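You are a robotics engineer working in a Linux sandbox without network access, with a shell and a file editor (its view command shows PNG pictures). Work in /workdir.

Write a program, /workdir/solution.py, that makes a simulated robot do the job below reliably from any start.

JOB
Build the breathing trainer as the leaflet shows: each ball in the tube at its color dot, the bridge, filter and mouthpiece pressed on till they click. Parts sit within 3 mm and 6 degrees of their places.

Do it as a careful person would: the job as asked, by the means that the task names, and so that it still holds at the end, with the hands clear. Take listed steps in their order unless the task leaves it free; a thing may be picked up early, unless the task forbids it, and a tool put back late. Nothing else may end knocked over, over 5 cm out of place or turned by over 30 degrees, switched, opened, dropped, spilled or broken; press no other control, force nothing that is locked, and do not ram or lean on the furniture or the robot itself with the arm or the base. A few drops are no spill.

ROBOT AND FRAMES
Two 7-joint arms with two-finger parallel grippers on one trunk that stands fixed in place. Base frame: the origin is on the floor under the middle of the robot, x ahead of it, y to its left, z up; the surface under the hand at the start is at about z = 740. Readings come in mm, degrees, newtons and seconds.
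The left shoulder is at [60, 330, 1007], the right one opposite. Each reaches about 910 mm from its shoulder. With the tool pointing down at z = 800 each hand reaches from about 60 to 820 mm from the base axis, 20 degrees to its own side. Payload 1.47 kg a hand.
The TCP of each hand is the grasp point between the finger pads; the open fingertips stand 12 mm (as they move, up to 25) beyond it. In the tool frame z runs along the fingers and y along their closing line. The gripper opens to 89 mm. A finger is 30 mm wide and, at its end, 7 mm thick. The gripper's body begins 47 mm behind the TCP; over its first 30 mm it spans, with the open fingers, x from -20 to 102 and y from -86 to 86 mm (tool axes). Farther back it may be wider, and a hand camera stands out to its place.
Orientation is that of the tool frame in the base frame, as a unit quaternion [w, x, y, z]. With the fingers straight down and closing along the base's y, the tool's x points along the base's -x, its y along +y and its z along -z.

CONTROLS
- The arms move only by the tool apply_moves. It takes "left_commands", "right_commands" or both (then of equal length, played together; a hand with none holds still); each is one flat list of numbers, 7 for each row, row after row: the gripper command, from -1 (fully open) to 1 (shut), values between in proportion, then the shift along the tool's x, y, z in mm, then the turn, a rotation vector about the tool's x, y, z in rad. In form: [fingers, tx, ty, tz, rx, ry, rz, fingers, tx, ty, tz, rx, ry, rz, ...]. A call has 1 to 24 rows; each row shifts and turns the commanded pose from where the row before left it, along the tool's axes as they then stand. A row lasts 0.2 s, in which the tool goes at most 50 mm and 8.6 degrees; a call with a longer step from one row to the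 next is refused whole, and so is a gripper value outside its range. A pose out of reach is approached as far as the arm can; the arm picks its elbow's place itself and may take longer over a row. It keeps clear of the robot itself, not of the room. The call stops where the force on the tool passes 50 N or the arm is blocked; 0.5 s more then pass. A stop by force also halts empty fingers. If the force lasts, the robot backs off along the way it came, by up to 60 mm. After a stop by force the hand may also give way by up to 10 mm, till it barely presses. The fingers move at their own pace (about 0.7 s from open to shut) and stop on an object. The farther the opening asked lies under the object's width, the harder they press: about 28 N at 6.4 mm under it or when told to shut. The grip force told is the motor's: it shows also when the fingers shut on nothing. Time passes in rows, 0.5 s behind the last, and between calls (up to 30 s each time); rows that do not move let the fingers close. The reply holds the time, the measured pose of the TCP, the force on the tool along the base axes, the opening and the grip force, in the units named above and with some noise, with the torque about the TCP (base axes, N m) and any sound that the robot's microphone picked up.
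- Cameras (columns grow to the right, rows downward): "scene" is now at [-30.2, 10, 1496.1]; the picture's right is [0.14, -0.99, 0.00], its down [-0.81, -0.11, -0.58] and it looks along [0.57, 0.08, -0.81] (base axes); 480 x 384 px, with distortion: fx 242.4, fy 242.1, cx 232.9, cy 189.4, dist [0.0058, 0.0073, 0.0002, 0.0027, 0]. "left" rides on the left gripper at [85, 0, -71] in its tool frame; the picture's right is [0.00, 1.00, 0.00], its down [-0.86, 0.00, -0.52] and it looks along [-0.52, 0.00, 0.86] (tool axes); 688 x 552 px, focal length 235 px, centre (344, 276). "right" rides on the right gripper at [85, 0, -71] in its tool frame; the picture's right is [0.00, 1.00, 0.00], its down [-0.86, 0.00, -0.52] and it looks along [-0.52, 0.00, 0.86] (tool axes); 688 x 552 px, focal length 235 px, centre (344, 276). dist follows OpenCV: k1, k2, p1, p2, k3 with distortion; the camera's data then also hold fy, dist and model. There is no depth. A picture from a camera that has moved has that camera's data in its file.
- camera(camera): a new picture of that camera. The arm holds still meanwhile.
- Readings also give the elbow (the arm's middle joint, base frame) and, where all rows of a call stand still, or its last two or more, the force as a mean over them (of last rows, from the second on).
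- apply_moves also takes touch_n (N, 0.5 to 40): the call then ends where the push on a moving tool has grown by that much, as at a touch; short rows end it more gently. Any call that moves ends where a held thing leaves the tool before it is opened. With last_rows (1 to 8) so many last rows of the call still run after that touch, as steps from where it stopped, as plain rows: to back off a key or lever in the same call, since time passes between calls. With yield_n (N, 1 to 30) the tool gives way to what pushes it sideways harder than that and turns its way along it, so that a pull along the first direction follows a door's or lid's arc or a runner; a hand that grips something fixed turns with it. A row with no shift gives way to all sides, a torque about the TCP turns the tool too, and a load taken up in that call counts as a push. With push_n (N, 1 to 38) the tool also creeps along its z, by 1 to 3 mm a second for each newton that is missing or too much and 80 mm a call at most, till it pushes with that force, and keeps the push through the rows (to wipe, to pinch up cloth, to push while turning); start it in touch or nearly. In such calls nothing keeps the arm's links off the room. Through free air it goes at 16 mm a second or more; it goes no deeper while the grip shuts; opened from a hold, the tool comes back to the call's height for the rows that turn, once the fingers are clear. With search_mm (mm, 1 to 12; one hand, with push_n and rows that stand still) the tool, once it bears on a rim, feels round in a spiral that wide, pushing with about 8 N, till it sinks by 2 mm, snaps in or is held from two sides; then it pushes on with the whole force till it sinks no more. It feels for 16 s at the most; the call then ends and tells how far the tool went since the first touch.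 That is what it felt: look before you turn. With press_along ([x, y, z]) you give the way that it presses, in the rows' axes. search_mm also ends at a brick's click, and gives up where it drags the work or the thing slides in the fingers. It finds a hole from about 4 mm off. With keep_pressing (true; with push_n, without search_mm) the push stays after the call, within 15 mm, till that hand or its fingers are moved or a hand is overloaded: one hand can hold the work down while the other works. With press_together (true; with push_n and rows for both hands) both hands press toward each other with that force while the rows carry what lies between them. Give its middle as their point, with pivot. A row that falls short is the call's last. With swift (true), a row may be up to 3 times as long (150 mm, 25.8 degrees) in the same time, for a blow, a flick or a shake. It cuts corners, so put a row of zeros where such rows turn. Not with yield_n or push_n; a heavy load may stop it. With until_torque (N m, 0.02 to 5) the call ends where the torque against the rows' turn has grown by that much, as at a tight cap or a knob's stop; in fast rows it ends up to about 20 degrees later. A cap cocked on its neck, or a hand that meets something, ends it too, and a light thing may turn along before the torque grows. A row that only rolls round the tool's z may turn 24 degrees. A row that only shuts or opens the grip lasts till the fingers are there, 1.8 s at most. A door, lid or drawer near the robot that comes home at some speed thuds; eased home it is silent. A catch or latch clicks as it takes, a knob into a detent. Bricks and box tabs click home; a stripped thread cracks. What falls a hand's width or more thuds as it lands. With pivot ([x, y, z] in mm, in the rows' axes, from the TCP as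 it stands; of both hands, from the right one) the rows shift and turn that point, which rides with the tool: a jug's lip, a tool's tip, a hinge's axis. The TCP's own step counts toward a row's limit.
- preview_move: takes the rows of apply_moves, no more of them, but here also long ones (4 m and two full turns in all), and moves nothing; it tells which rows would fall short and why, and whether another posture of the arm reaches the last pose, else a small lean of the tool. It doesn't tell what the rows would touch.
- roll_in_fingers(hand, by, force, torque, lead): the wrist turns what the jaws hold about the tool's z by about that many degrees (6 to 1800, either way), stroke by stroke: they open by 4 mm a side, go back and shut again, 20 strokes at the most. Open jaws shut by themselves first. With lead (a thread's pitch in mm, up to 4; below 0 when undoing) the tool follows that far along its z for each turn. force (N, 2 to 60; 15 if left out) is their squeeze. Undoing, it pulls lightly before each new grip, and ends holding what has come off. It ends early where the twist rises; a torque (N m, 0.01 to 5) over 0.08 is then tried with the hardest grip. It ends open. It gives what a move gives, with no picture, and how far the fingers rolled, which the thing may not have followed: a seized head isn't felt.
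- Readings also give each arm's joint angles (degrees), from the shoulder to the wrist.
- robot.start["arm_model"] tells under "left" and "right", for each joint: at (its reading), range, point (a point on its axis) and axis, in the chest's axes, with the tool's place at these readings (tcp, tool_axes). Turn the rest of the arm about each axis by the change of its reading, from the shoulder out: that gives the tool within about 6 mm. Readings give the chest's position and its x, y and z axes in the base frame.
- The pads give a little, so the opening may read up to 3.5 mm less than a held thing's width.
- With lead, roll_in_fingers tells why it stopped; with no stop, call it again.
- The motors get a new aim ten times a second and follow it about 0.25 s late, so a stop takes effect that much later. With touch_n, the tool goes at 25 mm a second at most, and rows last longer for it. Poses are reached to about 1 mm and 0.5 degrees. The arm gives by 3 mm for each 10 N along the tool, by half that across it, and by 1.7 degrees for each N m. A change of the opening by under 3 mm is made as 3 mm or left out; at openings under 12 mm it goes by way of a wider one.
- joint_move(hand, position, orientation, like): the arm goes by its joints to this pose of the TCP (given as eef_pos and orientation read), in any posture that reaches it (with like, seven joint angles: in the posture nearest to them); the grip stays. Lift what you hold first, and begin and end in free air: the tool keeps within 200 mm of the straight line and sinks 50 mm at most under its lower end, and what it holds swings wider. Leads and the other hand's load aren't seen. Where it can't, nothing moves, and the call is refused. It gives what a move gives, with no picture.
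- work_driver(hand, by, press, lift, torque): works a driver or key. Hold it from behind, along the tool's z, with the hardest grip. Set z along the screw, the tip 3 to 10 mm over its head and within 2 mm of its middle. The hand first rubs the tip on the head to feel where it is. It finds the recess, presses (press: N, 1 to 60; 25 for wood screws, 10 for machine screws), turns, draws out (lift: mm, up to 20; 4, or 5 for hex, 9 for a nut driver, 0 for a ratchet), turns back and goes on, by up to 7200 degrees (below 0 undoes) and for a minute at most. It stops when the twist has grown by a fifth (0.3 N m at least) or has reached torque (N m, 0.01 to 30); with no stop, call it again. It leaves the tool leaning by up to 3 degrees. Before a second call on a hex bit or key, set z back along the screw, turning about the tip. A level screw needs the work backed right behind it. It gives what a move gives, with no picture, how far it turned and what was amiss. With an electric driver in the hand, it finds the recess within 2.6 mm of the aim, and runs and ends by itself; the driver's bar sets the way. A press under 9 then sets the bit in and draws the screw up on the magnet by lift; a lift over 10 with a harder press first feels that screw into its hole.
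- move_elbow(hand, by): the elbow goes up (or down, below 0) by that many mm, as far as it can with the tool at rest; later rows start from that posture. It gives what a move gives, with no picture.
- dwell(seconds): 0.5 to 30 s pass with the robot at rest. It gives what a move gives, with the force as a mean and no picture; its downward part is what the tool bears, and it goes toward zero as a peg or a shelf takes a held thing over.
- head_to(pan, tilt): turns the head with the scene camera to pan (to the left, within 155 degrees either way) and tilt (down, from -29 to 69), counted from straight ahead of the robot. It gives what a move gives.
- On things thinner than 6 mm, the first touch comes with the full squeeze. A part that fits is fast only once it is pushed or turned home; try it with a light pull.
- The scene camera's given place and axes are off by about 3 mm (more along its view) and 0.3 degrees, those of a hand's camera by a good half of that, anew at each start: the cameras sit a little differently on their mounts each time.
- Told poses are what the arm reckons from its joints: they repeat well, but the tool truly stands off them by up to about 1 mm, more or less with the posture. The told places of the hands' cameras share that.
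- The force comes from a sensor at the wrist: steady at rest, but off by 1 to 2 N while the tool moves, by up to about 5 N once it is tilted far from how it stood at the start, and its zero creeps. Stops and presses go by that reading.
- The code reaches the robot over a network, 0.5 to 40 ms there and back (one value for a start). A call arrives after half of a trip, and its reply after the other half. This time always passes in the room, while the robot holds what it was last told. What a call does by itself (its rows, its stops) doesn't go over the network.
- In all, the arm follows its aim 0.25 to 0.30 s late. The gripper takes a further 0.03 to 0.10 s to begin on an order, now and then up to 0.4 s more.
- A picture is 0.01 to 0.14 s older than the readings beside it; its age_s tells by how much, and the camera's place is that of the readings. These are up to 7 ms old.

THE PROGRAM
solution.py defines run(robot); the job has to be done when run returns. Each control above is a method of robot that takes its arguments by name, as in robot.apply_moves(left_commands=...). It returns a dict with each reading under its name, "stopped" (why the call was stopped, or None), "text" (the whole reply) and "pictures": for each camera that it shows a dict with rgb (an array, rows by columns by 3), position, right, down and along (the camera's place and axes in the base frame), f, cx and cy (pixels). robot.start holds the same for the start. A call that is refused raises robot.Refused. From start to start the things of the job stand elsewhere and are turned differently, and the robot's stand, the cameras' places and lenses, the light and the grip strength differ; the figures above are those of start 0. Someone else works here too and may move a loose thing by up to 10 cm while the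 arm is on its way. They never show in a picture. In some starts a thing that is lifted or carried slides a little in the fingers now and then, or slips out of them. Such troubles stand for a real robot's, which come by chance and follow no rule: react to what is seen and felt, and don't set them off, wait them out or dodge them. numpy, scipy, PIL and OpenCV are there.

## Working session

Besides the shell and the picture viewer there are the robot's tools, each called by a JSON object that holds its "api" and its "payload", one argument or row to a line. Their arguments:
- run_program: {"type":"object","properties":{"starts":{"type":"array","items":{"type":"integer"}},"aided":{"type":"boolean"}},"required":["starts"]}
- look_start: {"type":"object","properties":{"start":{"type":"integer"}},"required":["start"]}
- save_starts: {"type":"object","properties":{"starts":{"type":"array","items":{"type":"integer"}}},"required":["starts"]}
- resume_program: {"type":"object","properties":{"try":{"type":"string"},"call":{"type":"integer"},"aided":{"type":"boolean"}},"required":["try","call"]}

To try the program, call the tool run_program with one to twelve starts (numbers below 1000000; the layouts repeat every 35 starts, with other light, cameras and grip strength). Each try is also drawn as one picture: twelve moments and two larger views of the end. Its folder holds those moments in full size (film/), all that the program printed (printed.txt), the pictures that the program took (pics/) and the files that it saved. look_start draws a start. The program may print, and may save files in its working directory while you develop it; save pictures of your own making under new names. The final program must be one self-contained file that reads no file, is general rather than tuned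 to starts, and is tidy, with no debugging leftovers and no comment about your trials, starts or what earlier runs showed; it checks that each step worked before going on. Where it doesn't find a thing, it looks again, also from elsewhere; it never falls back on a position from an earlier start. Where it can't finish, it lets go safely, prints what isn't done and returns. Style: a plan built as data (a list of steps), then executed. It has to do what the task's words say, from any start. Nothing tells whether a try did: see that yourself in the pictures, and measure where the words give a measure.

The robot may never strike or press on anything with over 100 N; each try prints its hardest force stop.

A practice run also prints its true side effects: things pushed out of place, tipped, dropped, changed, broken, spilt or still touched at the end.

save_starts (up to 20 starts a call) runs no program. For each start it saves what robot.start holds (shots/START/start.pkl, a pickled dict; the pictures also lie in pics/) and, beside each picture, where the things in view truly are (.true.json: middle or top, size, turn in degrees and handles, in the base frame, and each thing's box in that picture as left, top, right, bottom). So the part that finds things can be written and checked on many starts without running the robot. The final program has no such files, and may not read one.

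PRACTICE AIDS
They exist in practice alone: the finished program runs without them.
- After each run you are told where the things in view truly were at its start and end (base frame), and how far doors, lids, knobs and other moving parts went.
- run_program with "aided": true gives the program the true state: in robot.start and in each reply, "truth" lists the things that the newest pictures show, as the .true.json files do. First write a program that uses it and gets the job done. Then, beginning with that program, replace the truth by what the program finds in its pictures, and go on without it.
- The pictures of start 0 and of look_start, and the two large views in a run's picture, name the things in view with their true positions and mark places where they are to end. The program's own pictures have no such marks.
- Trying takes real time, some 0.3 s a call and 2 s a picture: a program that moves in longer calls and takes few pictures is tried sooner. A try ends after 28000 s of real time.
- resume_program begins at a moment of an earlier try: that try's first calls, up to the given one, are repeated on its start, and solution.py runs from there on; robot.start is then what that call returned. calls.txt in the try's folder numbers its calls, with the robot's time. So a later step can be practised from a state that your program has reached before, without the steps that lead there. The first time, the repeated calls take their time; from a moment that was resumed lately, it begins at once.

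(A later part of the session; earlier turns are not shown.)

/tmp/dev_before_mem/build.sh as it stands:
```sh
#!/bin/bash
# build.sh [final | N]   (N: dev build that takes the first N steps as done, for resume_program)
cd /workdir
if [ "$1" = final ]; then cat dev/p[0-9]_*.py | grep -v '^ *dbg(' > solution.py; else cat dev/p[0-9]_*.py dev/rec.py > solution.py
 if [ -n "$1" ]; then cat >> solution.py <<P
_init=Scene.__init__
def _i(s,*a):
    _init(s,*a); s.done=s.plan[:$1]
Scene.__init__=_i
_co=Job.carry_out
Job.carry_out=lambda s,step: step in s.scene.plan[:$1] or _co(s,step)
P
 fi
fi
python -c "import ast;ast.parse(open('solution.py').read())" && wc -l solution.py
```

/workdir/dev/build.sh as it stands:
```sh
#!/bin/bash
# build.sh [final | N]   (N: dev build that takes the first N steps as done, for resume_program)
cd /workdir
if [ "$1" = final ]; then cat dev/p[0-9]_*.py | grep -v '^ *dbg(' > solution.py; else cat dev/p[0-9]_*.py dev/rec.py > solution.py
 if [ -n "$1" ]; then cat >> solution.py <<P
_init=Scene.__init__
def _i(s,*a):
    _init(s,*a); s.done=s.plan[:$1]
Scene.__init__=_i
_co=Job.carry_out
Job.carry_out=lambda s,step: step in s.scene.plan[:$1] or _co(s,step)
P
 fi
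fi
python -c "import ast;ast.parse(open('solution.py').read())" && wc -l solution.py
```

```bash
cd /workdir && dev/build.sh final && cmp solution.py dev/final_v1.py && echo same && cat dev/p1_head.py dev/p2_vision.py
```

```text
1685 solution.py
same
"""Build the breathing trainer: tubes, balls, bridge, filter, mouthpiece.

make_plan lists the leaflet's steps and Job carries them out. Things are found by matching
their shapes to the cameras' pictures. Each part is measured again in the fingers, in the
same picture as its seat, is threaded in by touch, and is checked by ear and eye. After a
setback the hand is emptied, the table is looked over anew and the step is tried again.

Lengths are in mm, angles in degrees, forces in newtons, places in the base frame.
"""
import math
from collections import Counter, namedtuple
from contextlib import suppress
from dataclasses import dataclass
from functools import lru_cache, partial
from itertools import permutations, product

import cv2
import numpy as np
from scipy.spatial import cKDTree
from scipy.spatial.transform import Rotation

UP = np.array([0.0, 0.0, 1.0])


class Setback(Exception):
    """A step went wrong in a way that a fresh look and another try may mend."""


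# ------------------------------------------------------------------ geometry

def vec(*values):
    return np.array(values, float)


def unit(v):
    return v / np.linalg.norm(v, axis=-1, keepdims=True)


def wrap(angle, period=360.0):
    return (angle + period / 2) % period - period / 2


def bearing(v):
    return math.degrees(math.atan2(v[1], v[0]))


def turn(yaw, pitch=0.0):
    """The rotation that pitches about y and then yaws about z."""
    return Rotation.from_euler('yz', [pitch, yaw], degrees=True).as_matrix()


def upper_hull(xs, ys):
    """The indices of the points on which a string drawn over them all would rest."""
    kept = []
    for i, (x, y) in enumerate(zip(xs, ys)):
        while len(kept) > 1 and ys[kept[-1]] < np.interp(xs[kept[-1]], (xs[kept[-2]], x), (ys[kept[-2]], y)) + 0.1:
            kept.pop()
        kept.append(i)
    return kept


class Frame(namedtuple('Frame', 'origin axes')):
    """Where a thing is. A part's origin is the middle of its foot, its z leads to its top."""

    def to_world(self, points):
        return np.asarray(points, float) @ self.axes.T + self.origin

    def to_local(self, points):
        return (np.asarray(points, float) - self.origin) @ self.axes

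    def times(self, other):
        return Frame(self.to_world(other.origin), self.axes @ other.axes)

    def inverse(self):
        return Frame(-self.origin @ self.axes, self.axes.T)

    @property
    def yaw(self):
        return bearing(self.axes[:, 1]) - 90

    @property
    def lean(self):
        return math.degrees(math.acos(np.clip(self.axes[2, 2], -1, 1)))


class Pose(namedtuple('Pose', 'point yaw tilt')):
    """A tool pose with a level closing line. The camera looks toward yaw, and a
    positive tilt swings the fingers that way, too, which lowers the camera."""

    @property
    def frame(self):
        return Frame(self.point, turn(self.yaw, 180 - self.tilt))

    def shifted(self, by):
        return self._replace(point=self.point + by)

    def at_height(self, z):
        return self._replace(point=vec(*self.point[:2], z))

    def resembles(self, other):
        return (np.linalg.norm(self.point - other.point) < 12 and abs(wrap(self.yaw - other.yaw, 180)) < 25
                and abs(abs(self.tilt) - abs(other.tilt)) < 8)

    def toward(self, other, share):
        return Pose(*(a + (b - a) * share for a, b in zip(self, other)))


def tilt_for(up):
    """The tool's tilt at which this direction of the tool frame points up."""
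    return math.degrees(math.atan2(-up[0], -up[2]))


# ------------------------------------------------------------------ pictures

Colour = namedtuple('Colour', 'hue spread faint full strongest', defaults=(9,))
COLOURS = {
    'red': Colour(-151, 22, 0.35, 0.8),
    'yellow': Colour(156, 13, 0.35, 0.7),
    'green': Colour(90, 25, 0.2, 0.55),
    'blue': Colour(-16, 28, 0.12, 0.35),
    'teal': Colour(9, 15, 0.08, 0.24, 0.8),
}
SHARP, SOFT = 0.0, 1.8      # blur of the cues in pixels: for measuring, for searching


def ramp(value, low, high):
    return np.clip((value - low) / (high - low), 0, 1)


def blur(image, sigma):
    return cv2.GaussianBlur(image, (0, 0), sigma) if sigma else image


def slope(image, dx, dy):
    return cv2.Sobel(image, -1, dx, dy, scale=1 / 8 if dx + dy == 1 else 1 / 4)


def colour_cast(rgb):
    """How strongly red, green and blue show in a picture's greys."""
    top = rgb.max(2)
    greys = rgb[(top > 60) & (top < 250) & (rgb.min(2) > 0.6 * top)]
    return np.median(greys / greys.mean(1, keepdims=True), axis=0) if len(greys) else np.ones(3)


class View:
    """A picture, the frame of its camera (x right, y down) and maps of cues drawn from it.

    A plain cue tells how well a pixel fits a colour. The cues 'edge' and 'line' have
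    a direction, kept as the cosine and sine of twice the angle of their normal.
    """

    ZERO, ONE = 128, 70     # to save memory, the maps are kept in bytes

    def __init__(self, picture, origin):
        self.camera = Frame(np.asarray(origin, float), np.array(
            [picture['right'], picture['down'], picture['along']], float).T)
        self.focal = vec(picture['f'], picture.get('fy', picture['f']))
        self.centre = vec(picture['cx'], picture['cy']) - 0.5
        rgb = picture['rgb']
        if 'dist' in picture:
            lens = np.diag([*self.focal, 1])
            lens[:2, 2] = self.centre
            rgb = cv2.undistort(rgb, lens, np.array(picture['dist'], float))
        self.raw, self.cast = rgb, colour_cast(rgb).astype(np.float32)
        self.clear = np.ones(rgb.shape[:2], np.float32)
        self.maps = {}

    def pixels(self, seen):
        """Pixels of points given in the camera's frame."""
        uv = seen[..., :2] / np.maximum(seen[..., 2:], 1) * self.focal + self.centre
        return np.clip(uv, -1e4, 1e4).astype(np.float32)

    def project(self, points):
        return self.pixels(self.camera.to_local(points))

    def hull(self, points):
        return cv2.convexHull(self.project(points).round().astype(np.int32))

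    def hide(self, points, clear=0):
        """Leave out what lies behind the hull of these points, or take it in again."""
        hull = self.hull(points)
        cv2.fillConvexPoly(self.clear, hull, clear)
        cv2.polylines(self.clear, [hull], True, clear, 5)

    @staticmethod
    def sample(image, uv):
        flat = uv.reshape(-1, 2)
        rows = np.concatenate([flat, np.zeros((-len(flat) % 1024, 2), np.float32)])
        values = cv2.remap(image, rows.reshape(-1, 1024, 2), None, cv2.INTER_LINEAR)
        return values.reshape(len(rows), -1)[:len(flat)].reshape(uv.shape[:-1] + image.shape[2:])

    def read(self, cue, uv, sigma=SHARP):
        """The values of a cue at these pixels."""
        if (cue, sigma) not in self.maps:
            image = self.colour(cue) if cue in COLOURS else getattr(self, cue)()
            soft = blur(image, SOFT) * (SOFT if image.ndim == 3 else 1)
            for each, values in ((SHARP, image), (SOFT, soft)):
                self.maps[cue, each] = np.rint(values * self.ONE + self.ZERO).clip(0, 255).astype(np.uint8)
        return (self.sample(self.maps[cue, sigma], uv) - np.float32(self.ZERO)) / self.ONE

    def rgb(self):
        return self.raw / self.cast

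    def chroma(self):
        red, green, blue = cv2.split(blur(self.rgb(), 0.6))
        grey = (red + green + blue) / 3 + 8
        return np.dstack([(blue - red) / grey, 1.15 * (green - (red + blue) / 2) / grey])

    def tint(self):
        return np.hypot(*cv2.split(self.chroma()))

    def light(self):
        return np.log(sum(cv2.split(self.rgb())) / 3 + 12)

    def colour(self, name):
        colour, (x, y) = COLOURS[name], cv2.split(self.chroma())
        off, tint = wrap(np.degrees(np.arctan2(y, x)) - colour.hue) / colour.spread, np.hypot(x, y)
        strength = ramp(tint, colour.faint, colour.full) - ramp(tint, colour.strongest, colour.strongest + 0.2)
        return strength * np.exp(-np.square(off * off))

    def warm(self):
        return self.colour('red') + self.colour('yellow') + self.colour('green')

    def white(self):
        light = self.light()
        return ramp(light - blur(light, 14), -0.1, 0.2) * ramp(self.tint(), 0.25, 0.15)

    def black(self):
        return ramp(self.rgb().max(2), 110, 50)

    def busy(self):
        """Where the picture shows anything but bare table or board."""
        light = blur(self.light(), 1.0)
        detail = abs(light - blur(light, 2.0))
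        rough = (detail > 0.008 + 3 * np.median(detail)).astype(np.uint8)
        rough = cv2.morphologyEx(rough, cv2.MORPH_CLOSE, cv2.getStructuringElement(cv2.MORPH_ELLIPSE, (13, 13)))
        return np.maximum(rough, self.tint() > 0.25)

    def edge(self):
        image = blur(self.rgb(), 0.6)
        gx, gy = slope(image, 1, 0), slope(image, 0, 1)
        xx, yy, xy = (gx * gx).mean(2), (gy * gy).mean(2), (gx * gy).mean(2)
        return self._levelled(xx - yy, 2 * xy, xx + yy, 4.0 ** 2)

    def line(self, width=1.0):
        image = blur(self.light(), 0.7 * width)
        xx, yy, xy = slope(image, 2, 0), slope(image, 0, 2), slope(image, 1, 1)
        spread = np.hypot(xx - yy, 2 * xy) + 1e-6
        flank = np.hypot(slope(image, 1, 0), slope(image, 0, 1)) / width
        trough = np.clip(np.minimum(xx + yy, spread) - 0.5 * flank, 0, None)
        return self._levelled((xx - yy) / spread * trough, 2 * xy / spread * trough, trough, 0.03 / width ** 2)

    def band(self):
        return self.line(2.5)

    @staticmethod
    def _levelled(cosine, sine, strength, noise):
        """Scale a directed cue so that faint and strong marks count nearly alike."""
        level = blur(cv2.dilate(strength, np.ones((5, 5), np.uint8)), 1.5) + noise
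        return np.dstack([cosine / level, sine / level])


# ------------------------------------------------------------------ shapes and their matching

Marks = namedtuple('Marks', 'cue weight points tangents faces radii')


def marks(cue, weight, points, tangents=0, faces=0, radii=0):
    """Points of a thing where a cue should show (or, with a weight below 0, should not).

    A point shows when one of its two faces looks at the camera. One with radii lies on
    an axis and is swung out to the outline of the oval with these radii round it.
    """
    points = np.array(points, float).reshape(-1, 3)
    n = len(points)
    return Marks(cue, np.full(n, weight / n), points, np.zeros((n, 3)) + tangents,
                 np.zeros((n, 2, 3)) + faces, np.zeros((n, 2)) + radii)


def rim_faces(out, show):
    """The two faces by which a rim shows; out is the normal of its wall."""
    level = np.zeros_like(out)
    return np.stack({'always': (level, level),
                     'near': (out, out),
                     'far': (-out, -out),
                     'top': (out, level + UP),
                     'bottom': (out, level - UP),
                     'hole': (level + UP, level + UP),
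                     'overhung': (out - 0.9 * UP, out - 0.9 * UP),
                     'recessed': (out + 0.7 * UP, out + 0.7 * UP)}[show], -2)


def ring(cue, weight, radius, z, show='always', at=(0, 0), count=20):
    """A circle or an oval round z."""
    angle = (np.arange(count) + 0.5) * 2 * np.pi / count
    out = np.stack([np.cos(angle), np.sin(angle), 0 * angle], 1)
    scale = np.append(np.zeros(2) + radius, 0)
    return marks(cue, weight, out * scale + (*at, z), np.cross(UP, out) * scale, rim_faces(out, show))


def flanks(cue, weight, radius, low, high, at=(0, 0), count=6):
    """The two outlines of a round or oval wall."""
    points = [(*at, z) for z in np.linspace(low, high, count) for _ in range(2)]
    return marks(cue, weight, points, UP, radii=np.tile([[1], [-1]], (count, 1)) * radius)


def stroke(cue, weight, start, end, count=6, faces=0):
    return marks(cue, weight, np.linspace(start, end, count), vec(*end) - start, faces)


def outline(cue, weight, half, z, show='always', gap=14):
    """The four sides of a rectangle round z."""
    sides = []
    for out in np.array([(1, 0, 0), (0, 1, 0), (-1, 0, 0), (0, -1, 0)], float):
        middle, reach = out * (*half, 0) + z * UP, np.cross(UP, out) * (*half, 0) * 0.85
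        count = max(4, round(2 * np.linalg.norm(reach) / gap))
        sides.append(stroke(cue, weight / 4, middle - reach, middle + reach, count, rim_faces(out, show)))
    return sides


class Shape:
    """All the marks of a thing. A spherical one turns its z to whichever camera sees it."""

    def __init__(self, *groups, spherical=False):
        self.groups, self.spherical = groups, spherical
        self.cues = np.concatenate([[g.cue] * len(g.points) for g in groups])
        self.weight, self.points, self.tangents, self.faces, self.radii = (
            np.concatenate(column).astype(np.float32) for column in list(zip(*groups))[1:])

    def drawing(self):
        """The shape without its colours, which do not show in the shade of the fingers."""
        return Shape(*(g for g in self.groups if g.cue in ('edge', 'line', 'band')), spherical=self.spherical)

    def placed(self, view, origins, axes):
        """Pixels, directions and visibility of the marks, for each of many placings."""
        if self.spherical:
            z = unit(view.camera.origin - origins)
            x = unit(np.cross(view.camera.axes[:, 1], z))
            axes = np.stack([x, np.cross(z, x), z], -1)
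        eye = np.einsum('ni,nij->nj', view.camera.origin - origins, axes).astype(np.float32)
        points = np.tile(self.points, (len(eye), 1, 1))
        shown = np.ones(points.shape[:2], bool)
        swung = self.radii[:, 0] != 0
        if swung.any():
            radii = self.radii[swung]
            toward = (eye[:, None, :2] - self.points[swung, :2]) / abs(radii)
            far = np.linalg.norm(toward, axis=-1, keepdims=True).clip(1, None)
            aside = toward[..., ::-1] * (-1, 1) * np.sign(radii) * np.sqrt(far ** 2 - 1)
            points[:, swung, :2] += (toward + aside) / far ** 2 * abs(radii)
            shown[:, swung] = far[..., 0] > 1.5
        facing = [eye @ f.T >= (f * self.points).sum(1) for f in self.faces.swapaxes(0, 1)]
        to_camera = (axes.swapaxes(1, 2) @ view.camera.axes).astype(np.float32)
        seen = points @ to_camera + view.camera.to_local(origins).astype(np.float32)[:, None]
        along = self.tangents @ to_camera
        run = along[..., :2] * seen[..., 2:] - seen[..., :2] * along[..., 2:]
        uv = view.pixels(seen)
        return uv, run, (shown & (facing[0] | facing[1])) * view.sample(view.clear, uv)

    def evidence(self, view, origins, axes, sigma):
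        """What speaks for each placing in one view, and the most that could; glimpses count less."""
        uv, run, shown = self.placed(view, origins, axes)
        answer = np.zeros(shown.shape, np.float32)
        for cue in set(self.cues):
            own = self.cues == cue
            value = view.read(cue, uv[:, own], sigma)
            if value.ndim == 3:
                x, y = run[:, own, 0], run[:, own, 1]
                value = (value[..., 0] * (y * y - x * x) - value[..., 1] * 2 * x * y) / (x * x + y * y + 1e-6)
            answer[:, own] = value
        most = shown @ self.weight.clip(0, None)
        return np.array([(answer * shown) @ self.weight, most]) * ramp(most, 0.1, 0.6)

    def score(self, views, origins, axes, sigma=SHARP):
        """How well the views show the thing at each placing: 0 not at all, 1 perfectly."""
        return np.concatenate([
            self.verdict([self.evidence(view, origins[i:i + 1000], axes[i:i + 1000], sigma) for view in views])
            for i in range(0, len(origins), 1000)])

    def rate(self, views, frame):
        """The score of one placing, allowing for the views to disagree a little."""
        slack = np.array(list(product(np.linspace(-1.6, 1.6, 5), repeat=2)))
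        axes = np.tile(frame.axes, (len(slack), 1, 1))
        tables = [self.evidence(view, frame.origin + slack @ view.camera.axes.T[:2], axes, SHARP) for view in views]
        return float(self.verdict([table[:, table[0].argmax()] for table in tables]))

    @staticmethod
    def verdict(evidence):
        got, most = np.sum(evidence, axis=0)
        return got / np.maximum(most + 0.05, 0.75 * min(len(evidence), 2))


Match = namedtuple('Match', 'frame score')


def fit(shape, views, guess, leeway, axes=np.eye(3), pivot=(0, 0, 0), trust=0.004, rough=True):
    """Improve a guess by sampling ever closer round the best placings.

    leeway holds how far the guess may be off: three shifts along the given axes and
    three turns about them, at the thing's point pivot. trust draws the fit to the guess.
    """
    leeway = np.array(leeway, float)
    free = leeway > 0
    hub = guess.to_world(pivot)

    def placings(samples):
        steps = np.zeros((len(samples), 6))
        steps[:, free] = samples * leeway[free]
        turned = Rotation.from_rotvec(steps[:, 3:] @ axes.T, degrees=True).as_matrix() @ guess.axes
        return hub + steps[:, :3] @ axes.T - turned @ vec(*pivot), turned

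    chance = np.random.default_rng(0)
    mean, spread = np.zeros(free.sum()), np.eye(free.sum())
    for sigma in [SOFT] * 4 * rough + [SHARP] * (4 + len(mean)):
        samples = chance.multivariate_normal(mean, spread, 50 * len(mean))
        samples[0] = mean
        merit = shape.score(views, *placings(samples), sigma) - trust * (samples ** 2).sum(1)
        best = samples[np.argsort(-merit)[:7 * len(mean)]]
        shares = np.linspace(1, 0.2, len(best))
        mean = np.average(best, axis=0, weights=shares)
        spread = 0.8 * np.cov(best.T, aweights=shares).reshape(spread.shape) + 0.2 * spread
    frame = Frame(*(each[0] for each in placings(mean[None])))
    return Match(frame, shape.rate(views, frame))
```

```bash
cd /workdir && cat dev/p3_shapes.py dev/p6_plan.py
```

```text
# ------------------------------------------------------------------ the robot's hand

FULL_OPENING = 88.7
CAMERA_MOUNT = Frame(vec(85, 0, -71), turn(0, -31.1) @ turn(90))


def fingertip_reach(opening):
    """How far the fingertips stand beyond the TCP."""
    return math.sqrt(55 ** 2 - (opening / 2 - 8.9) ** 2) - 30.0


def block(first, second, gap=7):
    """Points that fill the body between two rectangles (z, x from, x to, y from, y to)."""
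    points = []
    for z, *sides in np.linspace(first, second, 2 + int(abs(first[0] - second[0]) / gap)):
        xs, ys = (np.linspace(a, b, 2 + int(abs(b - a) / gap)) for a, b in (sides[:2], sides[2:]))
        points += [(x, y, z) for x in xs for y in ys]
    return np.array(points)


@lru_cache
def hand_blocks(opening):
    """The hand in the tool frame: what its camera sees of it, and the rest."""
    tip, pad = fingertip_reach(opening), opening / 2
    finger = [block((tip, -15, 15, pad, pad + 8), (tip - 37, -15, 15, pad, pad + 8), 4),
              block((tip - 8, -7, 7, pad + 7, pad + 14), (tip - 48, -13, 13, pad + 7, pad + 14)),
              block((tip - 42, -18, 18, pad + 4, pad + 17), (-70, -18, 18, pad + 4, pad + 42)),
              block((tip - 42, -9, 9, pad + 7, pad + 17), (-38 - 0.48 * pad, -9, 9, 45, 54 + 0.78 * pad))]
    in_sight = finger + [part * (1, -1, 1) for part in finger]
    in_sight.append(block((-47, -20, 25, -52, 52), (-80, -30, 30, -52, 52), 10))
    return in_sight, [block((-80, -58, 35, -52, 52), (-150, -58, 40, -45, 45), 14),
                      block((-150, -48, 48, -48, 48), (-290, -55, 55, -55, 55), 24),
                      block((-68, 80, 100, -25, 25), (-97, 30, 113, -25, 25), 10)]


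def open_fingers():
    """The outlines of the fully open fingers, by which a hand's camera is gauged."""
    groups = []
    for side in (1, -1):
        pad = side * FULL_OPENING / 2
        groups += [
            stroke('edge', 0.12, (15, pad + side * 3, 10.65), (15, pad + side * 6.5, 10.65), 4),
            stroke('edge', 0.1, (15, pad + side * 8.2, 9), (15, pad + side * 8.2, -1)),
            stroke('edge', 0.1, (12, pad, 9.4), (-11, pad, 9.4)),
            stroke('edge', 0.1, (-13.15, pad, 6), (-13.15, pad, -18)),
            stroke('black', 0.1, (15, pad + side * 4, 7), (15, pad + side * 4, -18))]
    return Shape(*groups)


FINGERS = open_fingers()


# ------------------------------------------------------------------ the kit

TABLE_Z, BOARD_Z = 740.0, 749.0
BOARD_HALF = (135, 260)
DOT_X, SOCKET_X = -10, 20           # in the base's frame: x away from its front, y to its left
SLOTS = (17, -17, -51)              # y of the three dots and sockets, from the column on
COLUMN, PORT = (20, 51), (-24, 51)
PLATE_HALF, PLATE_Z, SOCKET_Z, PORT_Z, COLUMN_Z = (44, 76), 15.5, 27.0, 28.5, 121.0
BALL_COLOURS = ('red', 'yellow', 'green')
LEAFLET_HALF, LEAFLET_HEIGHT, LEAFLET_LEAN = 210, 270, 30


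def base_shape():
    groups = [*outline('edge', 0.16, (43.7, 75.5), 14.7, 'far'), *outline('blue', 0.15, (39, 71), PLATE_Z, gap=25),
              *outline('blue', -0.25, (54, 86), 0, 'near', gap=25),
              ring('edge', 0.06, 7.5, PORT_Z, at=PORT, count=12), flanks('blue', 0.08, 9, 50, 115, COLUMN)]
    for y in SLOTS:
        groups += [ring('edge', 0.13, 5.8, PLATE_Z, at=(DOT_X, y), count=16),
                   ring('warm', 0.07, 2.5, PLATE_Z, at=(DOT_X, y), count=4),
                   ring('edge', 0.03, 15.25, SOCKET_Z - 3, at=(SOCKET_X, y), count=12)]
    return Shape(*groups)


def tube_shape():
    return Shape(ring('line', 0.1, 14, 2, count=24), ring('edge', 0.12, 14, 0.3, count=24),
                 ring('line', 0.14, 14, 103, count=24), ring('edge', 0.18, 14, 104.7, count=24),
                 ring('band', 0.1, 14, 103, count=16), flanks('band', 0.07, 12.5, 8, 97, count=8),
                 *[ring('line', 0.05, 14, z, count=12) for z in (26.25, 52.5, 78.75)],
                 flanks('edge', 0.22, 14.15, 8, 97, count=8),
                 flanks('edge', -0.08, 14.2, -34, -16, count=3), flanks('edge', -0.08, 14.2, 121, 139, count=3))


def lying_tube_shape():
    ends, quarters, between = (2, 103), (26.25, 52.5, 78.75), (14, 39, 66, 91)
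    return Shape(*[ring(cue, weight, 14, z, 'near', count=16)
                   for cue, weight in (('band', 0.15), ('line', 0.1), ('blue', 0.08)) for z in ends],
                 *[ring('edge', 0.06, 14, z, 'near', count=12) for z in (0, 4.1, 100.9, 105)],
                 *[ring('band', 0.05, 14, z, 'far', count=12) for z in ends],
                 *[ring('blue', -0.08, 14, z, 'near', count=6) for z in (-9, 114)],
                 *[ring('line', 0.24, 14, z, 'near', count=16) for z in quarters],
                 *[ring('line', 0.05, 14, z, 'far', count=8) for z in quarters],
                 *[ring(cue, -0.1, 14, z, 'near', count=6) for cue in ('line', 'blue') for z in between],
                 flanks('edge', 0.24, 14.2, 8, 97, count=8), flanks('band', 0.08, 12.5, 8, 97),
                 flanks('edge', -0.08, 14.2, -34, -16, count=3), flanks('edge', -0.08, 14.2, 121, 139, count=3))


def ball_shape(colour):
    return Shape(ring('edge', 0.4, 11, 0), ring(colour, 0.3, 8.5, 0, count=10),
                 ring(colour, 0.3, 4, 0, count=5), ring(colour, -0.7, 14.5, 0, count=12), spherical=True)


def bridge_shape():
    return Shape(*outline('edge', 0.45, (16, 68), 18.8, 'far', 8), *outline('edge', 0.7, (16, 68), 11.5, 'near', 8),
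                 *outline('edge', -0.25, (18.7, 70.7), 11.5, 'near', 8),
                 *outline('blue', 0.4, (11, 63), 19), *outline('blue', -0.5, (27, 79), 15))


def filter_shape():
    return Shape(ring('edge', 0.22, 23.2, 24.1, 'far', count=32),
                 *[ring('edge', 0.1, 23.1, z, 'near', count=32) for z in (16.1, 19, 20.9, 24.1)],
                 ring('edge', 0.2, 7.6, 39), flanks('edge', 0.06, 10.4, 28, 36, count=4),
                 ring('edge', 0.12, 10.4, 26, 'near'), ring('edge', 0.25, 13.5, 0, 'overhung'),
                 ring('white', 0.25, 18, 25, count=12), ring('white', -0.15, 31, 20, count=16))


def mouthpiece_shape():
    tip = (8.5, 13.6)
    return Shape(flanks('edge', 0.12, 14, 2, 15, count=4), flanks('edge', 0.14, 12.3, 24, 54),
                 flanks('edge', 0.12, tip, 62, 83, count=5),
                 ring('edge', 0.12, 13.7, 0.3, 'bottom'), ring('edge', 0.1, 13.7, 16.3, 'near'),
                 ring('edge', 0.06, tip, 58.5, 'near'), ring('edge', 0.12, tip, 85.2, 'top'),
                 ring('edge', 0.16, (6.55, 10.2), 85.2, 'hole', count=24),
                 *[ring('teal', 0.12, 12.5 if z < 17 else 11, z, 'near', count=10) for z in (2, 12, 28, 44, 54)],
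                 *[ring('teal', -0.17, 8, z, 'recessed', count=10) for z in (63, 72, 82)],
                 flanks('teal', -0.2, 18, 5, 52))


def board_shape():
    inner, outer = np.subtract(BOARD_HALF, 9), np.add(BOARD_HALF, 14)
    return Shape(*outline('edge', 0.5, BOARD_HALF, 0, gap=20), *outline('white', 0.5, outer, -5, gap=30),
                 *outline('white', -0.5, inner, 0, gap=30))


def leaflet_shape():
    """The leaflet by its blue prints; its origin is the middle of its lower edge."""
    def on_face(spots):
        return [(0, y, rise) for y, rise in spots] @ turn(0, LEAFLET_LEAN).T
    prints = [(y + dy, rise) for dy in (-22, 0, 22) for y, rise in (
        (150, 170), (50, 170), (-50, 170), (-148, 167), (150, 33), (50, 33), (-50, 44), (-150, 85))]
    gaps = [(y, rise) for y in (-200, -100, 0, 100, 200) for rise in (20, 80, 145, 215)]
    gaps += [(y, rise) for y in (-150, -50, 50, 150) for rise in (8, 140)]
    return Shape(marks('blue', 1, on_face(prints + [(170, 210), (-60, 106), (-150, 230), (-175, 52)])),
                 marks('blue', -1, on_face(gaps)))


def rod(radius, low, high, at=(0, 0)):
    points = block((low, -radius, radius, -radius, radius), (high, -radius, radius, -radius, radius), 1.9)
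    return points[np.hypot(*points[:, :2].T) <= radius + 0.3] + (*at, 0)


def slab(half, low, high):
    sides = (-half[0], half[0], -half[1], half[1])
    return block((low, *sides), (high, *sides), 1.9)


def sphere(radius):
    points = rod(radius, -radius, radius)
    return points[np.linalg.norm(points, axis=1) <= radius + 0.3]


def yaws(period, step):
    return tuple(range(-period // 2, period // 2, step))


# One way to rest: the looks and the pitch, how high the thing's middle then is, the yaws that
# look different, the leeway of a fit (along, across, up; roll, pitch, yaw), the least true score.
Rest = namedtuple('Rest', 'shape pitch height yaws leeway sure')
ROUND = (0,)

# One way to take an upright thing: its width there, the height of that place on it, how far
# from the fingertips that lies, the tool's tilt, and how far off the pads' middle it may lie.
Grip = namedtuple('Grip', 'width height bite tilt shifts', defaults=(0, (0, 4, -4, 8, -8)))


@dataclass(frozen=True, eq=False)
class Thing:
    name: str
    rests: tuple            # upright, on its side, with one end propped up
    colour: str = None      # what its middle looks like
    length: float = 0
    body: np.ndarray = None
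    grips: tuple = ()       # the best one first
    waists: tuple = ()      # where to take it when it lies: width, distance from its foot

    @property
    def square(self):
        """Whether its yaw matters; the fingers then close along its x."""
        return self.rests[0].yaws is not ROUND

    @property
    def shape(self):
        return self.rests[0].shape

    @property
    def middle(self):
        return vec(0, 0, self.length / 2)

    def rest_at(self, frame):
        return min(self.rests, key=lambda rest: abs(rest.pitch - frame.lean))

    def lies(self, frame):
        return self.rest_at(frame).pitch > 0

    def shown_by(self, match):
        return match.score > self.rest_at(match.frame).sure


BOARD = Thing('board', (Rest(board_shape(), 0, 9, yaws(40, 4), (8, 8, 0, 0, 0, 2), 0.3),))
LEAFLET = Thing('leaflet', (Rest(leaflet_shape(), 0, 0, yaws(90, 6), (8, 8, 0, 0, 0, 3), 0.45),))
BASE = Thing('base', (Rest(base_shape(), 0, 0, yaws(360, 12), (3, 3, 0, 0, 0, 2), 0.45),), 'blue',
             body=np.vstack([slab(PLATE_HALF, 0, PLATE_Z), rod(14, 0, COLUMN_Z, COLUMN), rod(11, 0, PORT_Z, PORT),
                             *[rod(17, 0, SOCKET_Z, (SOCKET_X, y)) for y in SLOTS]]))
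TUBE = Thing('tube', (Rest(tube_shape(), 0, 52.5, ROUND, (2, 2, 0, 0, 0, 0), 0.18),
                      Rest(lying_tube_shape(), 90, 14, yaws(180, 12), (2, 2, 2, 0, 2, 3), 0.255),
                      Rest(lying_tube_shape(), 79, 24, yaws(360, 12), (2, 2, 4, 0, 4, 3), 0.255)),
             None, 105, rod(14, 0, 105), (Grip(28, 92, 13),), ((28, 55), (28, 72), (28, 88), (28, 25)))
BRIDGE = Thing('bridge', (Rest(bridge_shape(), 0, 10.5, yaws(180, 12), (3, 3, 0, 0, 0, 3), 0.5),),
               'blue', 21, slab((16, 68), 0, 21), (Grip(32, 15, 10),))
FILTER = Thing('filter', (Rest(filter_shape(), 0, 19.5, ROUND, (3, 3, 0, 0, 0, 0), 0.45),), None, 39,
               np.vstack([rod(13.5, 0, 15), rod(23, 15, 25), rod(11, 25, 39)]),
               (Grip(46, 20, 11.5, 22, (0,)), Grip(22, 33.5, 4.5, 10, (0,))))
MOUTHPIECE = Thing('mouthpiece', (Rest(mouthpiece_shape(), 0, 42.5, yaws(180, 45), (2, 2, 0, 0, 0, 25), 0.35),
                                  Rest(mouthpiece_shape(), 90, 14, yaws(360, 15), (3, 3, 3, 45, 5, 5), 0.33)),
                   'teal', 85, np.vstack([rod(13.5, 0, 17), rod(12, 17, 85)]),
                   (Grip(17, 72, 12),), ((24, 37), (24, 47), (27, 9)))
BALLS = {colour: Thing(f'{colour} ball', (Rest(ball_shape(colour), 0, 11, ROUND, (3, 3, 0, 0, 0, 0), 0.52),),
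                       colour, 0, sphere(11), (Grip(22, 0, 8), Grip(22, 0, 5), Grip(22, 0, 6.5, 18, (4, 8))))
         for colour in BALL_COLOURS}


def refit(thing, views, frame, scale=1.0):
    """Fit a resting thing anew, near where it was."""
    rest = thing.rest_at(frame)
    heading = bearing(frame.axes[:, 2]) if rest.pitch else frame.yaw
    return fit(rest.shape, views, frame, vec(*rest.leeway) * scale, turn(heading), thing.middle)


def locate(thing, views, frame):
    """Fit a resting thing whose place is known only roughly; a lying mouthpiece may point either way."""
    guesses = [frame]
    if thing is MOUTHPIECE and thing.lies(frame):
        guesses.append(frame.times(Frame(58 * UP, turn(0, 180))))
    return max((refit(thing, views, refit(thing, views, guess, 1.5).frame, 0.7) for guess in guesses),
               key=lambda match: match.score)


def search(thing, rest, views, spots, most=2):
    """The best separate matches of a thing that rests on one of these spots, best first."""
    hubs = spots.reshape(-1, 3) + rest.height * UP
    if thing.colour:
        shown = [(view.read(thing.colour, uv, SOFT), view.sample(view.clear, uv))
                 for view in views for uv in [view.project(hubs)]]
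        hubs = hubs[sum(fits * clear for fits, clear in shown) > 0.25 * sum(clear for _, clear in shown)]
    if not len(hubs):
        return []
    hubs, headings = np.repeat(hubs, len(rest.yaws), axis=0), np.tile(vec(*rest.yaws), len(hubs))
    chance = np.random.default_rng(0)
    for keep, jitter in ((60, 1.0), (30, 0.5), (most, 0.0)):
        angles = np.stack([np.full_like(headings, rest.pitch), headings], 1)
        axes = Rotation.from_euler('yz', angles, degrees=True).as_matrix()
        origins = hubs - axes @ thing.middle
        order, best = np.argsort(-rest.shape.score(views, origins, axes, SOFT)), []
        while len(order) and len(best) < keep:
            best.append(order[0])
            order = order[np.linalg.norm(hubs[order] - hubs[order[0]], axis=1) > (6 if jitter else 20)]
        steps = chance.normal(size=(len(best) * 60, 4)) * jitter * (*rest.leeway[:2], 0, rest.leeway[5])
        hubs, headings = np.repeat(hubs[best], 60, 0) + steps[:, :3], np.repeat(headings[best], 60) + steps[:, 3]
    matches = [refit(thing, views, Frame(origins[i], axes[i])) for i in best]
    if rest.pitch:
        matches += [locate(thing, views, match.frame) for match in matches if match.score > 0.8 * rest.sure]
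    return sorted(matches, key=lambda match: -match.score)


# ------------------------------------------------------------------ grasps

HOVER = 45      # how far over its grasp the hand looks at a part

# A hold names a place on a thing, the tool's yaw and tilt, and the place's spot on the pads.
Hold = namedtuple('Hold', 'cost frame width height yaw tilt shift bite')
# held: the thing's frame in the tool's; contact: where the pads touch it, in the tool's frame.
Grasp = namedtuple('Grasp', 'cost pose opening width held contact')


def upright_holds(thing, frame):
    headings = (frame.yaw + 90, frame.yaw - 90) if thing.square else range(0, 360, 15)
    for (rank, grip), yaw in product(enumerate(thing.grips), headings):
        for shift in grip.shifts:
            yield Hold(14 * rank + 0.7 * abs(shift), frame, grip.width, grip.height, yaw, grip.tilt, shift, grip.bite)


def lying_holds(thing, frame):
    """The hand slants toward one end, so that a quarter turn of it can stand the thing up.
    depth is how far the fingers' lowest corner reaches under the thing's axis."""
    for toward, (width, along), slant, side, depth in product(
            (1, -1), thing.waists, (55, 45, 35, 25, 17, 9, 0), (1, -1), (11, 8.5, 4)):
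        end = frame.times(Frame(thing.length * UP, turn(0, 180))) if thing is TUBE and toward < 0 else frame
        sine, cosine = math.sin(math.radians(slant)), math.cos(math.radians(slant))
        shift = max(0, 15 - depth / (2 * sine)) if slant else 0
        cost, yaw = abs(slant - 38) / 10 + (11 - depth) ** 1.5, bearing(-side * toward * frame.axes[:, 2])
        yield Hold(cost, end, width, along, yaw, side * slant, side * shift, (depth - (15 - shift) * sine) / cosine)


def carrying(held, point, place, yaw, upright=True):
    """The tool pose with this yaw that brings a point of a held thing, upright or level, to a place."""
    axis = held.axes[:, 2]
    pose = Pose(np.zeros(3), yaw, tilt_for(axis if upright else np.cross((0, np.sign(axis[0]), 0), axis)))
    return pose.shifted(place - pose.frame.to_world(held.to_world(point)))


def can_stand(held, width):
    """Whether hand and wrist keep off the floor when they stand the held thing upright."""
    pose = carrying(held, np.zeros(3), np.zeros(3), 0)
    return abs(pose.tilt) < 62 and pose.frame.to_world(hand_points(width))[:, 2].min() > 12


def grasps(arm, thing, frame, terrain):
    """The grasps that keep the hand off all known things, best first."""
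    lying, found = thing.lies(frame), []
    for hold in (lying_holds if lying else upright_holds)(thing, frame):
        contact = vec(hold.shift, 0, fingertip_reach(hold.width) - hold.bite)
        point = hold.frame.to_world(hold.height * UP) - turn(hold.yaw, 180 - hold.tilt) @ contact
        pose = arm.posed(point, hold.yaw, hold.tilt)
        held = pose.frame.inverse().times(hold.frame)
        sight = np.linspace(pose.frame.to_world(CAMERA_MOUNT.origin) + HOVER * UP, frame.to_world(thing.middle), 20)
        cost = (hold.cost + arm.strain(pose) + 6 * (terrain.depths(sight[:-2], 8, True).max() > 0)
                + 30 * (lying and not can_stand(held, hold.width)))
        for gap, toll in ((8, 0), (4, 2.5)):
            points = np.vstack([hand_points(hold.width + 2 * gap), hand_points(hold.width)])
            risk = terrain.risk(arm.bulk(pose, points))
            found.append(Grasp(cost + toll + risk, pose, hold.width + 2 * gap, hold.width, held, contact))
    return sorted((grasp for grasp in found if grasp.cost < 100), key=lambda grasp: grasp.cost)


# ------------------------------------------------------------------ the plan

# seat: where the part's origin belongs, in the base's frame; entry: its height where it first
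# meets what takes it; sinks: how far beyond that a light push takes it if it is lined up;
# stances: tool yaws to choose from, each with the offset from the entry at which the hand's camera
# sees both the part and its seat; action: the method of Job that brings it home; host: the step
# whose part takes it, if the base does not.
Step = namedtuple('Step', 'name thing seat entry sinks stances action host', defaults=(None,))


def make_plan(dot_colours):
    """The leaflet's steps, in its order."""
    slots = list(zip(SLOTS, dot_colours))
    tubes = [Step(f'tube at the {colour} dot', TUBE, (SOCKET_X, y, PLATE_Z), SOCKET_Z, 7.5,
                  [(90, (-70, 0, 11)), (90, (35, 0, 11))], 'set_in') for y, colour in slots]
    balls = [Step(f'{colour} ball in its tube', BALLS[colour], (SOCKET_X, y, PLATE_Z + 11), 132, 0,
                  [(0, (-35, 0, 14))], 'drop_in') for y, colour in slots]
    bridge = Step('bridge on the tubes', BRIDGE, (SOCKET_X, 0, 113.5), COLUMN_Z, 4,
                  [(90, (-80, 70, 14)), (-90, (-80, -70, 14))], 'press_on')
    air_filter = Step('filter on the port', FILTER, (*PORT, 16), PORT_Z, 8,
                      [(yaw, (-5, 0, 45)) for yaw in (0, 15, -15)], 'press_on')
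    mouthpiece = Step('mouthpiece on the filter', MOUTHPIECE, (*PORT, 42.5), 55, 3.75,
                      [(90, (-35, 0, 14)), (-90, (-35, 0, 14))], 'press_on', air_filter)
    return [*tubes, *balls, bridge, air_filter, mouthpiece]
```

```bash
cd /workdir && sed -n 1,340p dev/p7_job.py
```

```text
# ------------------------------------------------------------------ knowing the table

class Scene:
    """What is known of the things on the table."""

    def __init__(self, base, board, leaflet):
        self.base, self.board, self.leaflet = base, board, leaflet
        self.ground = Ground(board, leaflet)
        self.plan, self.done = make_plan(BALL_COLOURS), []
        self.loose, self.views = [], []      # (thing, frame) of the parts about; the views that showed them

    @classmethod
    def glimpse(cls, views):
        """The scene as far as the head's camera makes it out; None if the kit does not show."""
        for base in search(BASE, BASE.rests[0], views, lattice((520, 0), (330, 420), 7, BOARD_Z), 3):
            board = search(BOARD, BOARD.rests[0], views, lattice(base.frame.origin, (130, 130), 10, TABLE_Z), 1)[0]
            dbg('overview', base.frame.origin, base.score, board.frame.origin, board.score)
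            if BOARD.shown_by(board) and base.score > 0.22:
                spots = lattice(board.frame.origin + (250, 0, 0), (170, 300), 12, TABLE_Z)
                leaflet = search(LEAFLET, LEAFLET.rests[0], views, spots, 1)[0]
                dbg('leaflet', leaflet.frame.origin, leaflet.frame.yaw, leaflet.score)
                return cls(base.frame, board.frame, leaflet.frame if LEAFLET.shown_by(leaflet) else None)
        return None

    def study(self, views):
        """Find everything anew in views from above."""
        self.views = views
        self.board = refit(BOARD, views, self.board, 0.4).frame
        self.ground = Ground(self.board, self.leaflet)
        for view in views:
            self.ground.learn(view)
        self.find_base(views)
        self.find_parts()
        dbg('survey', [(t.name, np.round(f.to_world(t.middle)).tolist(), round(f.lean)) for t, f in self.loose])

    def find_base(self, views):
        match = refit(BASE, views, self.base)
        if match.score < 0.55:
            for other in search(BASE, BASE.rests[0], views, lattice(self.base.origin, (130, 130), 6, BOARD_Z)):
                match = other if other.score > match.score + 0.05 else match
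        dbg('base', match.frame.origin, match.frame.yaw, match.score)
        if not BASE.shown_by(match):
            raise Setback('the base is not to be seen')
        self.base = match.frame

    def find_seat(self, step, view):
        """Measure where the step's part has to go."""
        if step.host:
            seat = self.seat(step.host)
            match = refit(step.host.thing, [view], seat)
            dbg('host', match.frame.origin - seat.origin, match.score)
            if not step.host.thing.shown_by(match):
                raise Setback(f'the {step.host.thing.name} is not where it was')
            self.base = Frame(self.base.origin + match.frame.origin - seat.origin, self.base.axes)
            return
        view.hide(self.base.to_world(rod(14, SOCKET_Z, COLUMN_Z, COLUMN)))
        for body in self.fitted_bodies(step for step in self.done if step.thing is BRIDGE):
            view.hide(body)
        self.find_base([view])

    def find_parts(self):
        """The loose parts: where they were before if they still show there, else wherever they do."""
        before, self.loose = self.loose, []
        for thing, frame in before:
            match = refit(thing, self.views, frame)
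            if match.score > 1.25 * thing.rest_at(frame).sure:
                self.accept(thing, match)
        for thing in sorted(self.missing(), key=lambda thing: thing is TUBE):
            self.seek(thing, thing.rests[:2], self.ground.spots)
            self.seek(thing, thing.rests[2:], self.ground.spots)
            self.seek(thing, thing.rests[:2], self.spots_on_plate)

    def spots_on_plate(self, gap):
        return self.base.to_world(lattice((0, 0), PLATE_HALF, gap, PLATE_Z))

    def seek(self, thing, rests, spots):
        """Search these spots for a part, if it is still missing."""
        if self.missing()[thing]:
            matches = [match for rest in rests for match in search(
                thing, rest, self.views, spots(6 if len(rest.yaws) > 4 else 4), 5 if thing is TUBE else 2)]
            for match in sorted(matches, key=lambda match: -match.score / thing.rest_at(match.frame).sure):
                self.accept(thing, match)

    def accept(self, thing, match):
        """Note a part, unless it shows too poorly or another thing takes up its place."""
        if self.missing()[thing] and thing.shown_by(match):
            others = cKDTree(np.vstack([body[::20] for body in self.bodies()]))
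            if (others.query(match.frame.to_world(thing.body[::20]))[0] < 5).mean() < 0.3:
                dbg('  found', thing.name, match.frame.to_world(thing.middle), match.frame.lean, match.score)
                self.loose.append((thing, match.frame))

    def missing(self):
        needed = Counter(step.thing for step in self.plan if step not in self.done)
        return needed - Counter(thing for thing, _ in self.loose)

    def forget(self, frame):
        self.loose = [part for part in self.loose if part[1] is not frame]

    def dot_colours(self):
        dots = self.base.to_world([(DOT_X, y, PLATE_Z) for y in SLOTS])
        fits = {colour: sum(view.read(colour, view.project(dots)) * view.sample(view.clear, view.project(dots))
                            for view in self.views)
                for colour in BALL_COLOURS}
        return max(permutations(BALL_COLOURS), key=lambda order: sum(fits[c][i] for i, c in enumerate(order)))

    def seat(self, step):
        return self.base.times(Frame(vec(*step.seat), np.eye(3)))

    def seated(self, step, view):
        """The frame of the step's part if the view shows it in its place, else None."""
        thing, seat = step.thing, self.seat(step)
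        if step.action == 'drop_in':
            chroma = np.median(view.sample(view.chroma(), view.project(seat.to_world(sphere(5)))), axis=0)
            dbg('seated', step.name, bearing(chroma), np.linalg.norm(chroma))
            shown = abs(wrap(bearing(chroma) - COLOURS[thing.colour].hue)) < 75 and np.linalg.norm(chroma) > 0.15
            return seat if shown else None
        match = fit(thing.shape, [view], seat, (1, 1, 0, 0, 0, 8 * thing.square), pivot=thing.middle)
        dbg('seated', step.name, match.frame.origin - seat.origin, wrap(match.frame.yaw - seat.yaw), match.score)
        if match.score < 0.19 or np.linalg.norm(match.frame.origin - seat.origin) > 6:
            return None
        if thing is MOUTHPIECE:
            match = fit(thing.shape.drawing(), [view], match.frame, (1, 1, 1, 1, 1, 6), pivot=thing.middle, trust=0.001)
            dbg('   edges', match.frame.origin - seat.origin, wrap(match.frame.yaw - seat.yaw), match.score)
        return match.frame

    def fitted_bodies(self, steps):
        return [self.seat(step).to_world(step.thing.body) for step in steps]

    def bodies(self):
        return [self.base.to_world(BASE.body), *self.fitted_bodies(self.done),
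                *(frame.to_world(thing.body) for thing, frame in self.loose)]

    def terrain(self, taken, spared=None):
        """The heights of things, but for the one that is being taken."""
        unseen = self.missing() - Counter([taken])
        return Terrain(self.ground, self.bodies(), max([0] + [thing.length for thing in unseen]), spared)


# ------------------------------------------------------------------ doing it

Load = namedtuple('Load', 'thing held contact width')


class Job:
    # Rounds of places to look from: ahead of the board's middle, out to the hand's side, yaw.
    LOOKOUTS = (((-60, 110, 35), (0, 260, 35)),
                ((110, 120, 50), (90, 330, 70)),
                ((-120, 300, 80), (-110, 40, 30)))
    LOOKOUT_Z = 1000
    STIFFNESS = (6.0, 6.0, 2.0)     # of an arm that points down, in N/mm
    HARDEST_PRESS = 44
    TWISTING_GRIP = Grip(27, 72, 12)    # on the mouthpiece, the long way: the fingers then pass the bridge

    def __init__(self, robot):
        self.robot = robot
        self.arms = [Arm(robot, 'left'), Arm(robot, 'right')]
        self.scene = self.load = None
        self.tried = []         # the poses of all grasps so far
        self.unsure = False     # whether the table has to be looked over before going on

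    # ---- looking

    def overview(self):
        """Get the arms out of the way and find the kit with the head's camera."""
        for arm in self.arms:
            arm.go_home()
        for pan in (None, 0, 25, -25):
            if pan is not None:
                self.robot.head_to(pan=pan, tilt=55)
            picture = self.robot.camera(camera='scene')['pictures']['scene']
            scene = Scene.glimpse([View(picture, picture['position'])])
            if scene:
                return scene
        raise Setback('the kit is not to be seen')

    def look_round(self, lookouts):
        views = []
        for arm in sorted(self.arms, key=lambda arm: arm is not self.arm):
            self.use(arm)
            arm.set_fingers(FULL_OPENING)
            snapshots = []
            for ahead, aside, yaw in lookouts:
                point = vec(*self.scene.board.origin[:2] + (ahead, arm.side * aside), self.LOOKOUT_Z)
                pose = arm.posed(point, arm.side * yaw)
                if arm.reaches(pose):
                    self.travel(pose)
                    snapshots.append(arm.snapshot())
            if snapshots and arm.lens is None:
                arm.gauge_camera(snapshots)
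                dbg('lens', arm.name, arm.lens - CAMERA_MOUNT.origin)
            views += [arm.view(snapshot) for snapshot in snapshots]
        return views

    def survey(self):
        """Look over the table, from more and more places, until all the parts show."""
        views = []
        for lookouts in self.LOOKOUTS:
            views += self.look_round(lookouts)
            self.scene.study(views)
            if not self.scene.missing():
                break
        self.unsure = False

    def look(self):
        view = self.arm.look()
        if not self.load:
            self.scene.ground.learn(view, self.scene.bodies())
        return view

    def views_of_base(self):
        """One view after the other: from just over where the hand is, then from the front."""
        arm, base = self.arm, self.scene.base
        arm.move(self.route(arm, arm.aim, FULL_OPENING)[-1].shifted(15 * UP))
        arm.set_fingers(FULL_OPENING)
        yield self.look()
        for yaw in (0, 40, -40):
            self.travel(arm.posed(base.to_world((-30, 0, 235)), base.yaw + yaw * arm.side))
            yield self.look()

    # ---- getting about

    def terrain(self):
        return self.scene.terrain(self.load and self.load.thing)

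    def moving_points(self, opening):
        """Hand and load in the tool's frame."""
        points = hand_points(opening)
        return np.vstack([points, self.load.held.to_world(self.load.thing.body[::9])]) if self.load else points

    def arch(self, arm, poses, opening):
        """Heights for the poses of a way, such that it arches over the known things.
        A load stays low otherwise; an empty hand also clears any part that may have been moved."""
        points, terrain = self.moving_points(opening), self.terrain()
        level, heights = BOARD_Z + (45 if self.load else 135), []
        for pose in poses:
            placed = arm.bulk(pose.at_height(0), points)
            out = min(np.linalg.norm((pose.point - end.point)[:2]) for end in (poses[0], poses[-1]))
            cruise = min(level - placed[:, 2].min(), pose.point[2] + 3 * out)
            heights.append(max(terrain.depths(placed, 14).max() + 18, pose.point[2], arm.ceiling(pose, cruise)))
        return np.array(heights)

    def route(self, arm, goal, opening):
        """A way to the goal, or to as near above it as is clear all round: straight,
        or bent toward the shoulder if the arm would have to stretch too far."""
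        start, ways = arm.aim, []
        length = np.linalg.norm((goal.point - start.point)[:2])
        inward = unit((arm.shoulder - (start.point + goal.point) / 2) * (1, 1, 0))
        for bend in (0, 60, 120, 180):
            half = 1 + int((length + 2 * bend) / 28 + math.hypot(goal.yaw - start.yaw, goal.tilt - start.tilt) / 14)
            shares = np.linspace(0, 1, 2 * half + 1)
            poses = [start.toward(goal, share).shifted(inward * bend * (1 - abs(2 * share - 1))) for share in shares]
            heights = self.arch(arm, poses, opening)
            corners = upper_hull(shares, heights)
            heights = np.interp(shares, shares[corners], heights[corners])
            poses = [pose.at_height(z) for pose, z in zip(poses, heights)]
            stretches = [arm.stretch(pose) for pose in poses]
            ways.append([poses[i] for i in sorted({*corners, half if bend else 0})])
            if max(stretches) < max(625, stretches[0] + 5, stretches[-1] + 5):
                return ways[-1]
        return ways[0]

    def travel(self, goal):
        self.arm.move(*self.route(self.arm, goal, self.arm.width), shift=20 if self.load else 40)
        dbg('travel', self.arm.name, self.arm.aim.point, goal.yaw, goal.tilt, self.arm.reading('joint angles'))

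    def descend(self, goal, slack=0):
        """Go straight down to the goal, or to just over whatever is met within the slack of it."""
        arm = self.arm
        above = goal.at_height(arm.aim.point[2])
        if np.linalg.norm(above.point - arm.aim.point) + abs(above.yaw - arm.aim.yaw) > 1:
            arm.move(above)
        if arm.feel(goal, 5):
            if arm.tool.origin[2] > goal.point[2] + slack or not slack:
                raise Setback(f'something is in the way of the {arm.name} hand')
            arm.move(arm.aim.shifted(2 * UP))

    def park(self):
        if self.arm.aim is not self.arm.home:
            self.travel(self.arm.home)
            self.arm.go_home()

    def use(self, arm):
        if arm is not self.arm:
            self.park()
            self.arm = arm

    # ---- taking hold and letting go

    def choose_grasp(self, thing, frame, onward, arms):
        """The best grasp that one of these arms can reach, which is then in use; onward: where the part goes next."""
        scene = self.scene
        scene.forget(frame)
        terrain = scene.terrain(thing, frame.to_world(thing.body))
        scene.loose.append((thing, frame))
        nearest = min(arms, key=lambda arm: arm.side * (scene.base.origin[1] - frame.origin[1]))
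        options = [(grasp.cost + 8 * (arm is not nearest) + abs(grasp.pose.yaw - arm.aim.yaw) / 90
                    + 50 * (arm.stretch(Pose(onward, 0, 0)) > 635)
                    + 20 * sum(grasp.pose.resembles(pose) for pose in self.tried), arm, grasp)
                   for arm in arms for grasp in grasps(arm, thing, frame, terrain)]
        refused = set()
        for _, arm, grasp in sorted(options, key=lambda option: option[0]):
            key = arm, round(grasp.pose.yaw), grasp.pose.tilt
            if key not in refused and len(refused) < 24:
                self.use(arm)
                if arm.reaches(*self.route(arm, grasp.pose.shifted(HOVER * UP), grasp.opening), grasp.pose):
                    dbg('grasp', thing.name, arm.name, 'cost', grasp.cost, grasp.pose.point, grasp.pose.yaw, grasp.pose.tilt, grasp.opening, grasp.contact, 'refused', len(refused))
                    return grasp
                refused.add(key)
        raise Setback(f'no way to take the {thing.name}')

    def look_closely(self, grasp, lying):
        """A view from over the grasp; before it one from the side, which tells the height of a lying part."""
        hover, views = grasp.pose.shifted(HOVER * UP), []
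        across = hover.frame.axes[:, 1]
        self.arm.set_fingers(grasp.opening)
        for aside in (45, 0) if lying else (0,):
            self.travel(hover.shifted(across * math.copysign(aside, across @ (self.arm.shoulder - hover.point))))
            views.append(self.look())
        return views

    def shut_on(self, grasp):
        """Shut the fingers, and open them again unless they hold what they should; tell whether they do."""
        self.arm.set_fingers(0)
        dbg('closed', self.arm.width, self.arm.tool.origin - grasp.pose.point, self.arm.reading('force'))
        holds = -3 < self.arm.width - grasp.width < 1.4
        if not holds:
            self.arm.set_fingers(grasp.opening)
        return holds

    def pick(self, thing, frame, onward):
        """Look at a part from close by, then take it."""
        grasp = self.choose_grasp(thing, frame, onward, self.arms)
        arm = self.arm
        for _ in range(3):
            views = self.look_closely(grasp, thing.lies(frame))
            match = locate(thing, views, frame)
            shift = np.linalg.norm(match.frame.to_world(thing.middle) - frame.to_world(thing.middle))
```

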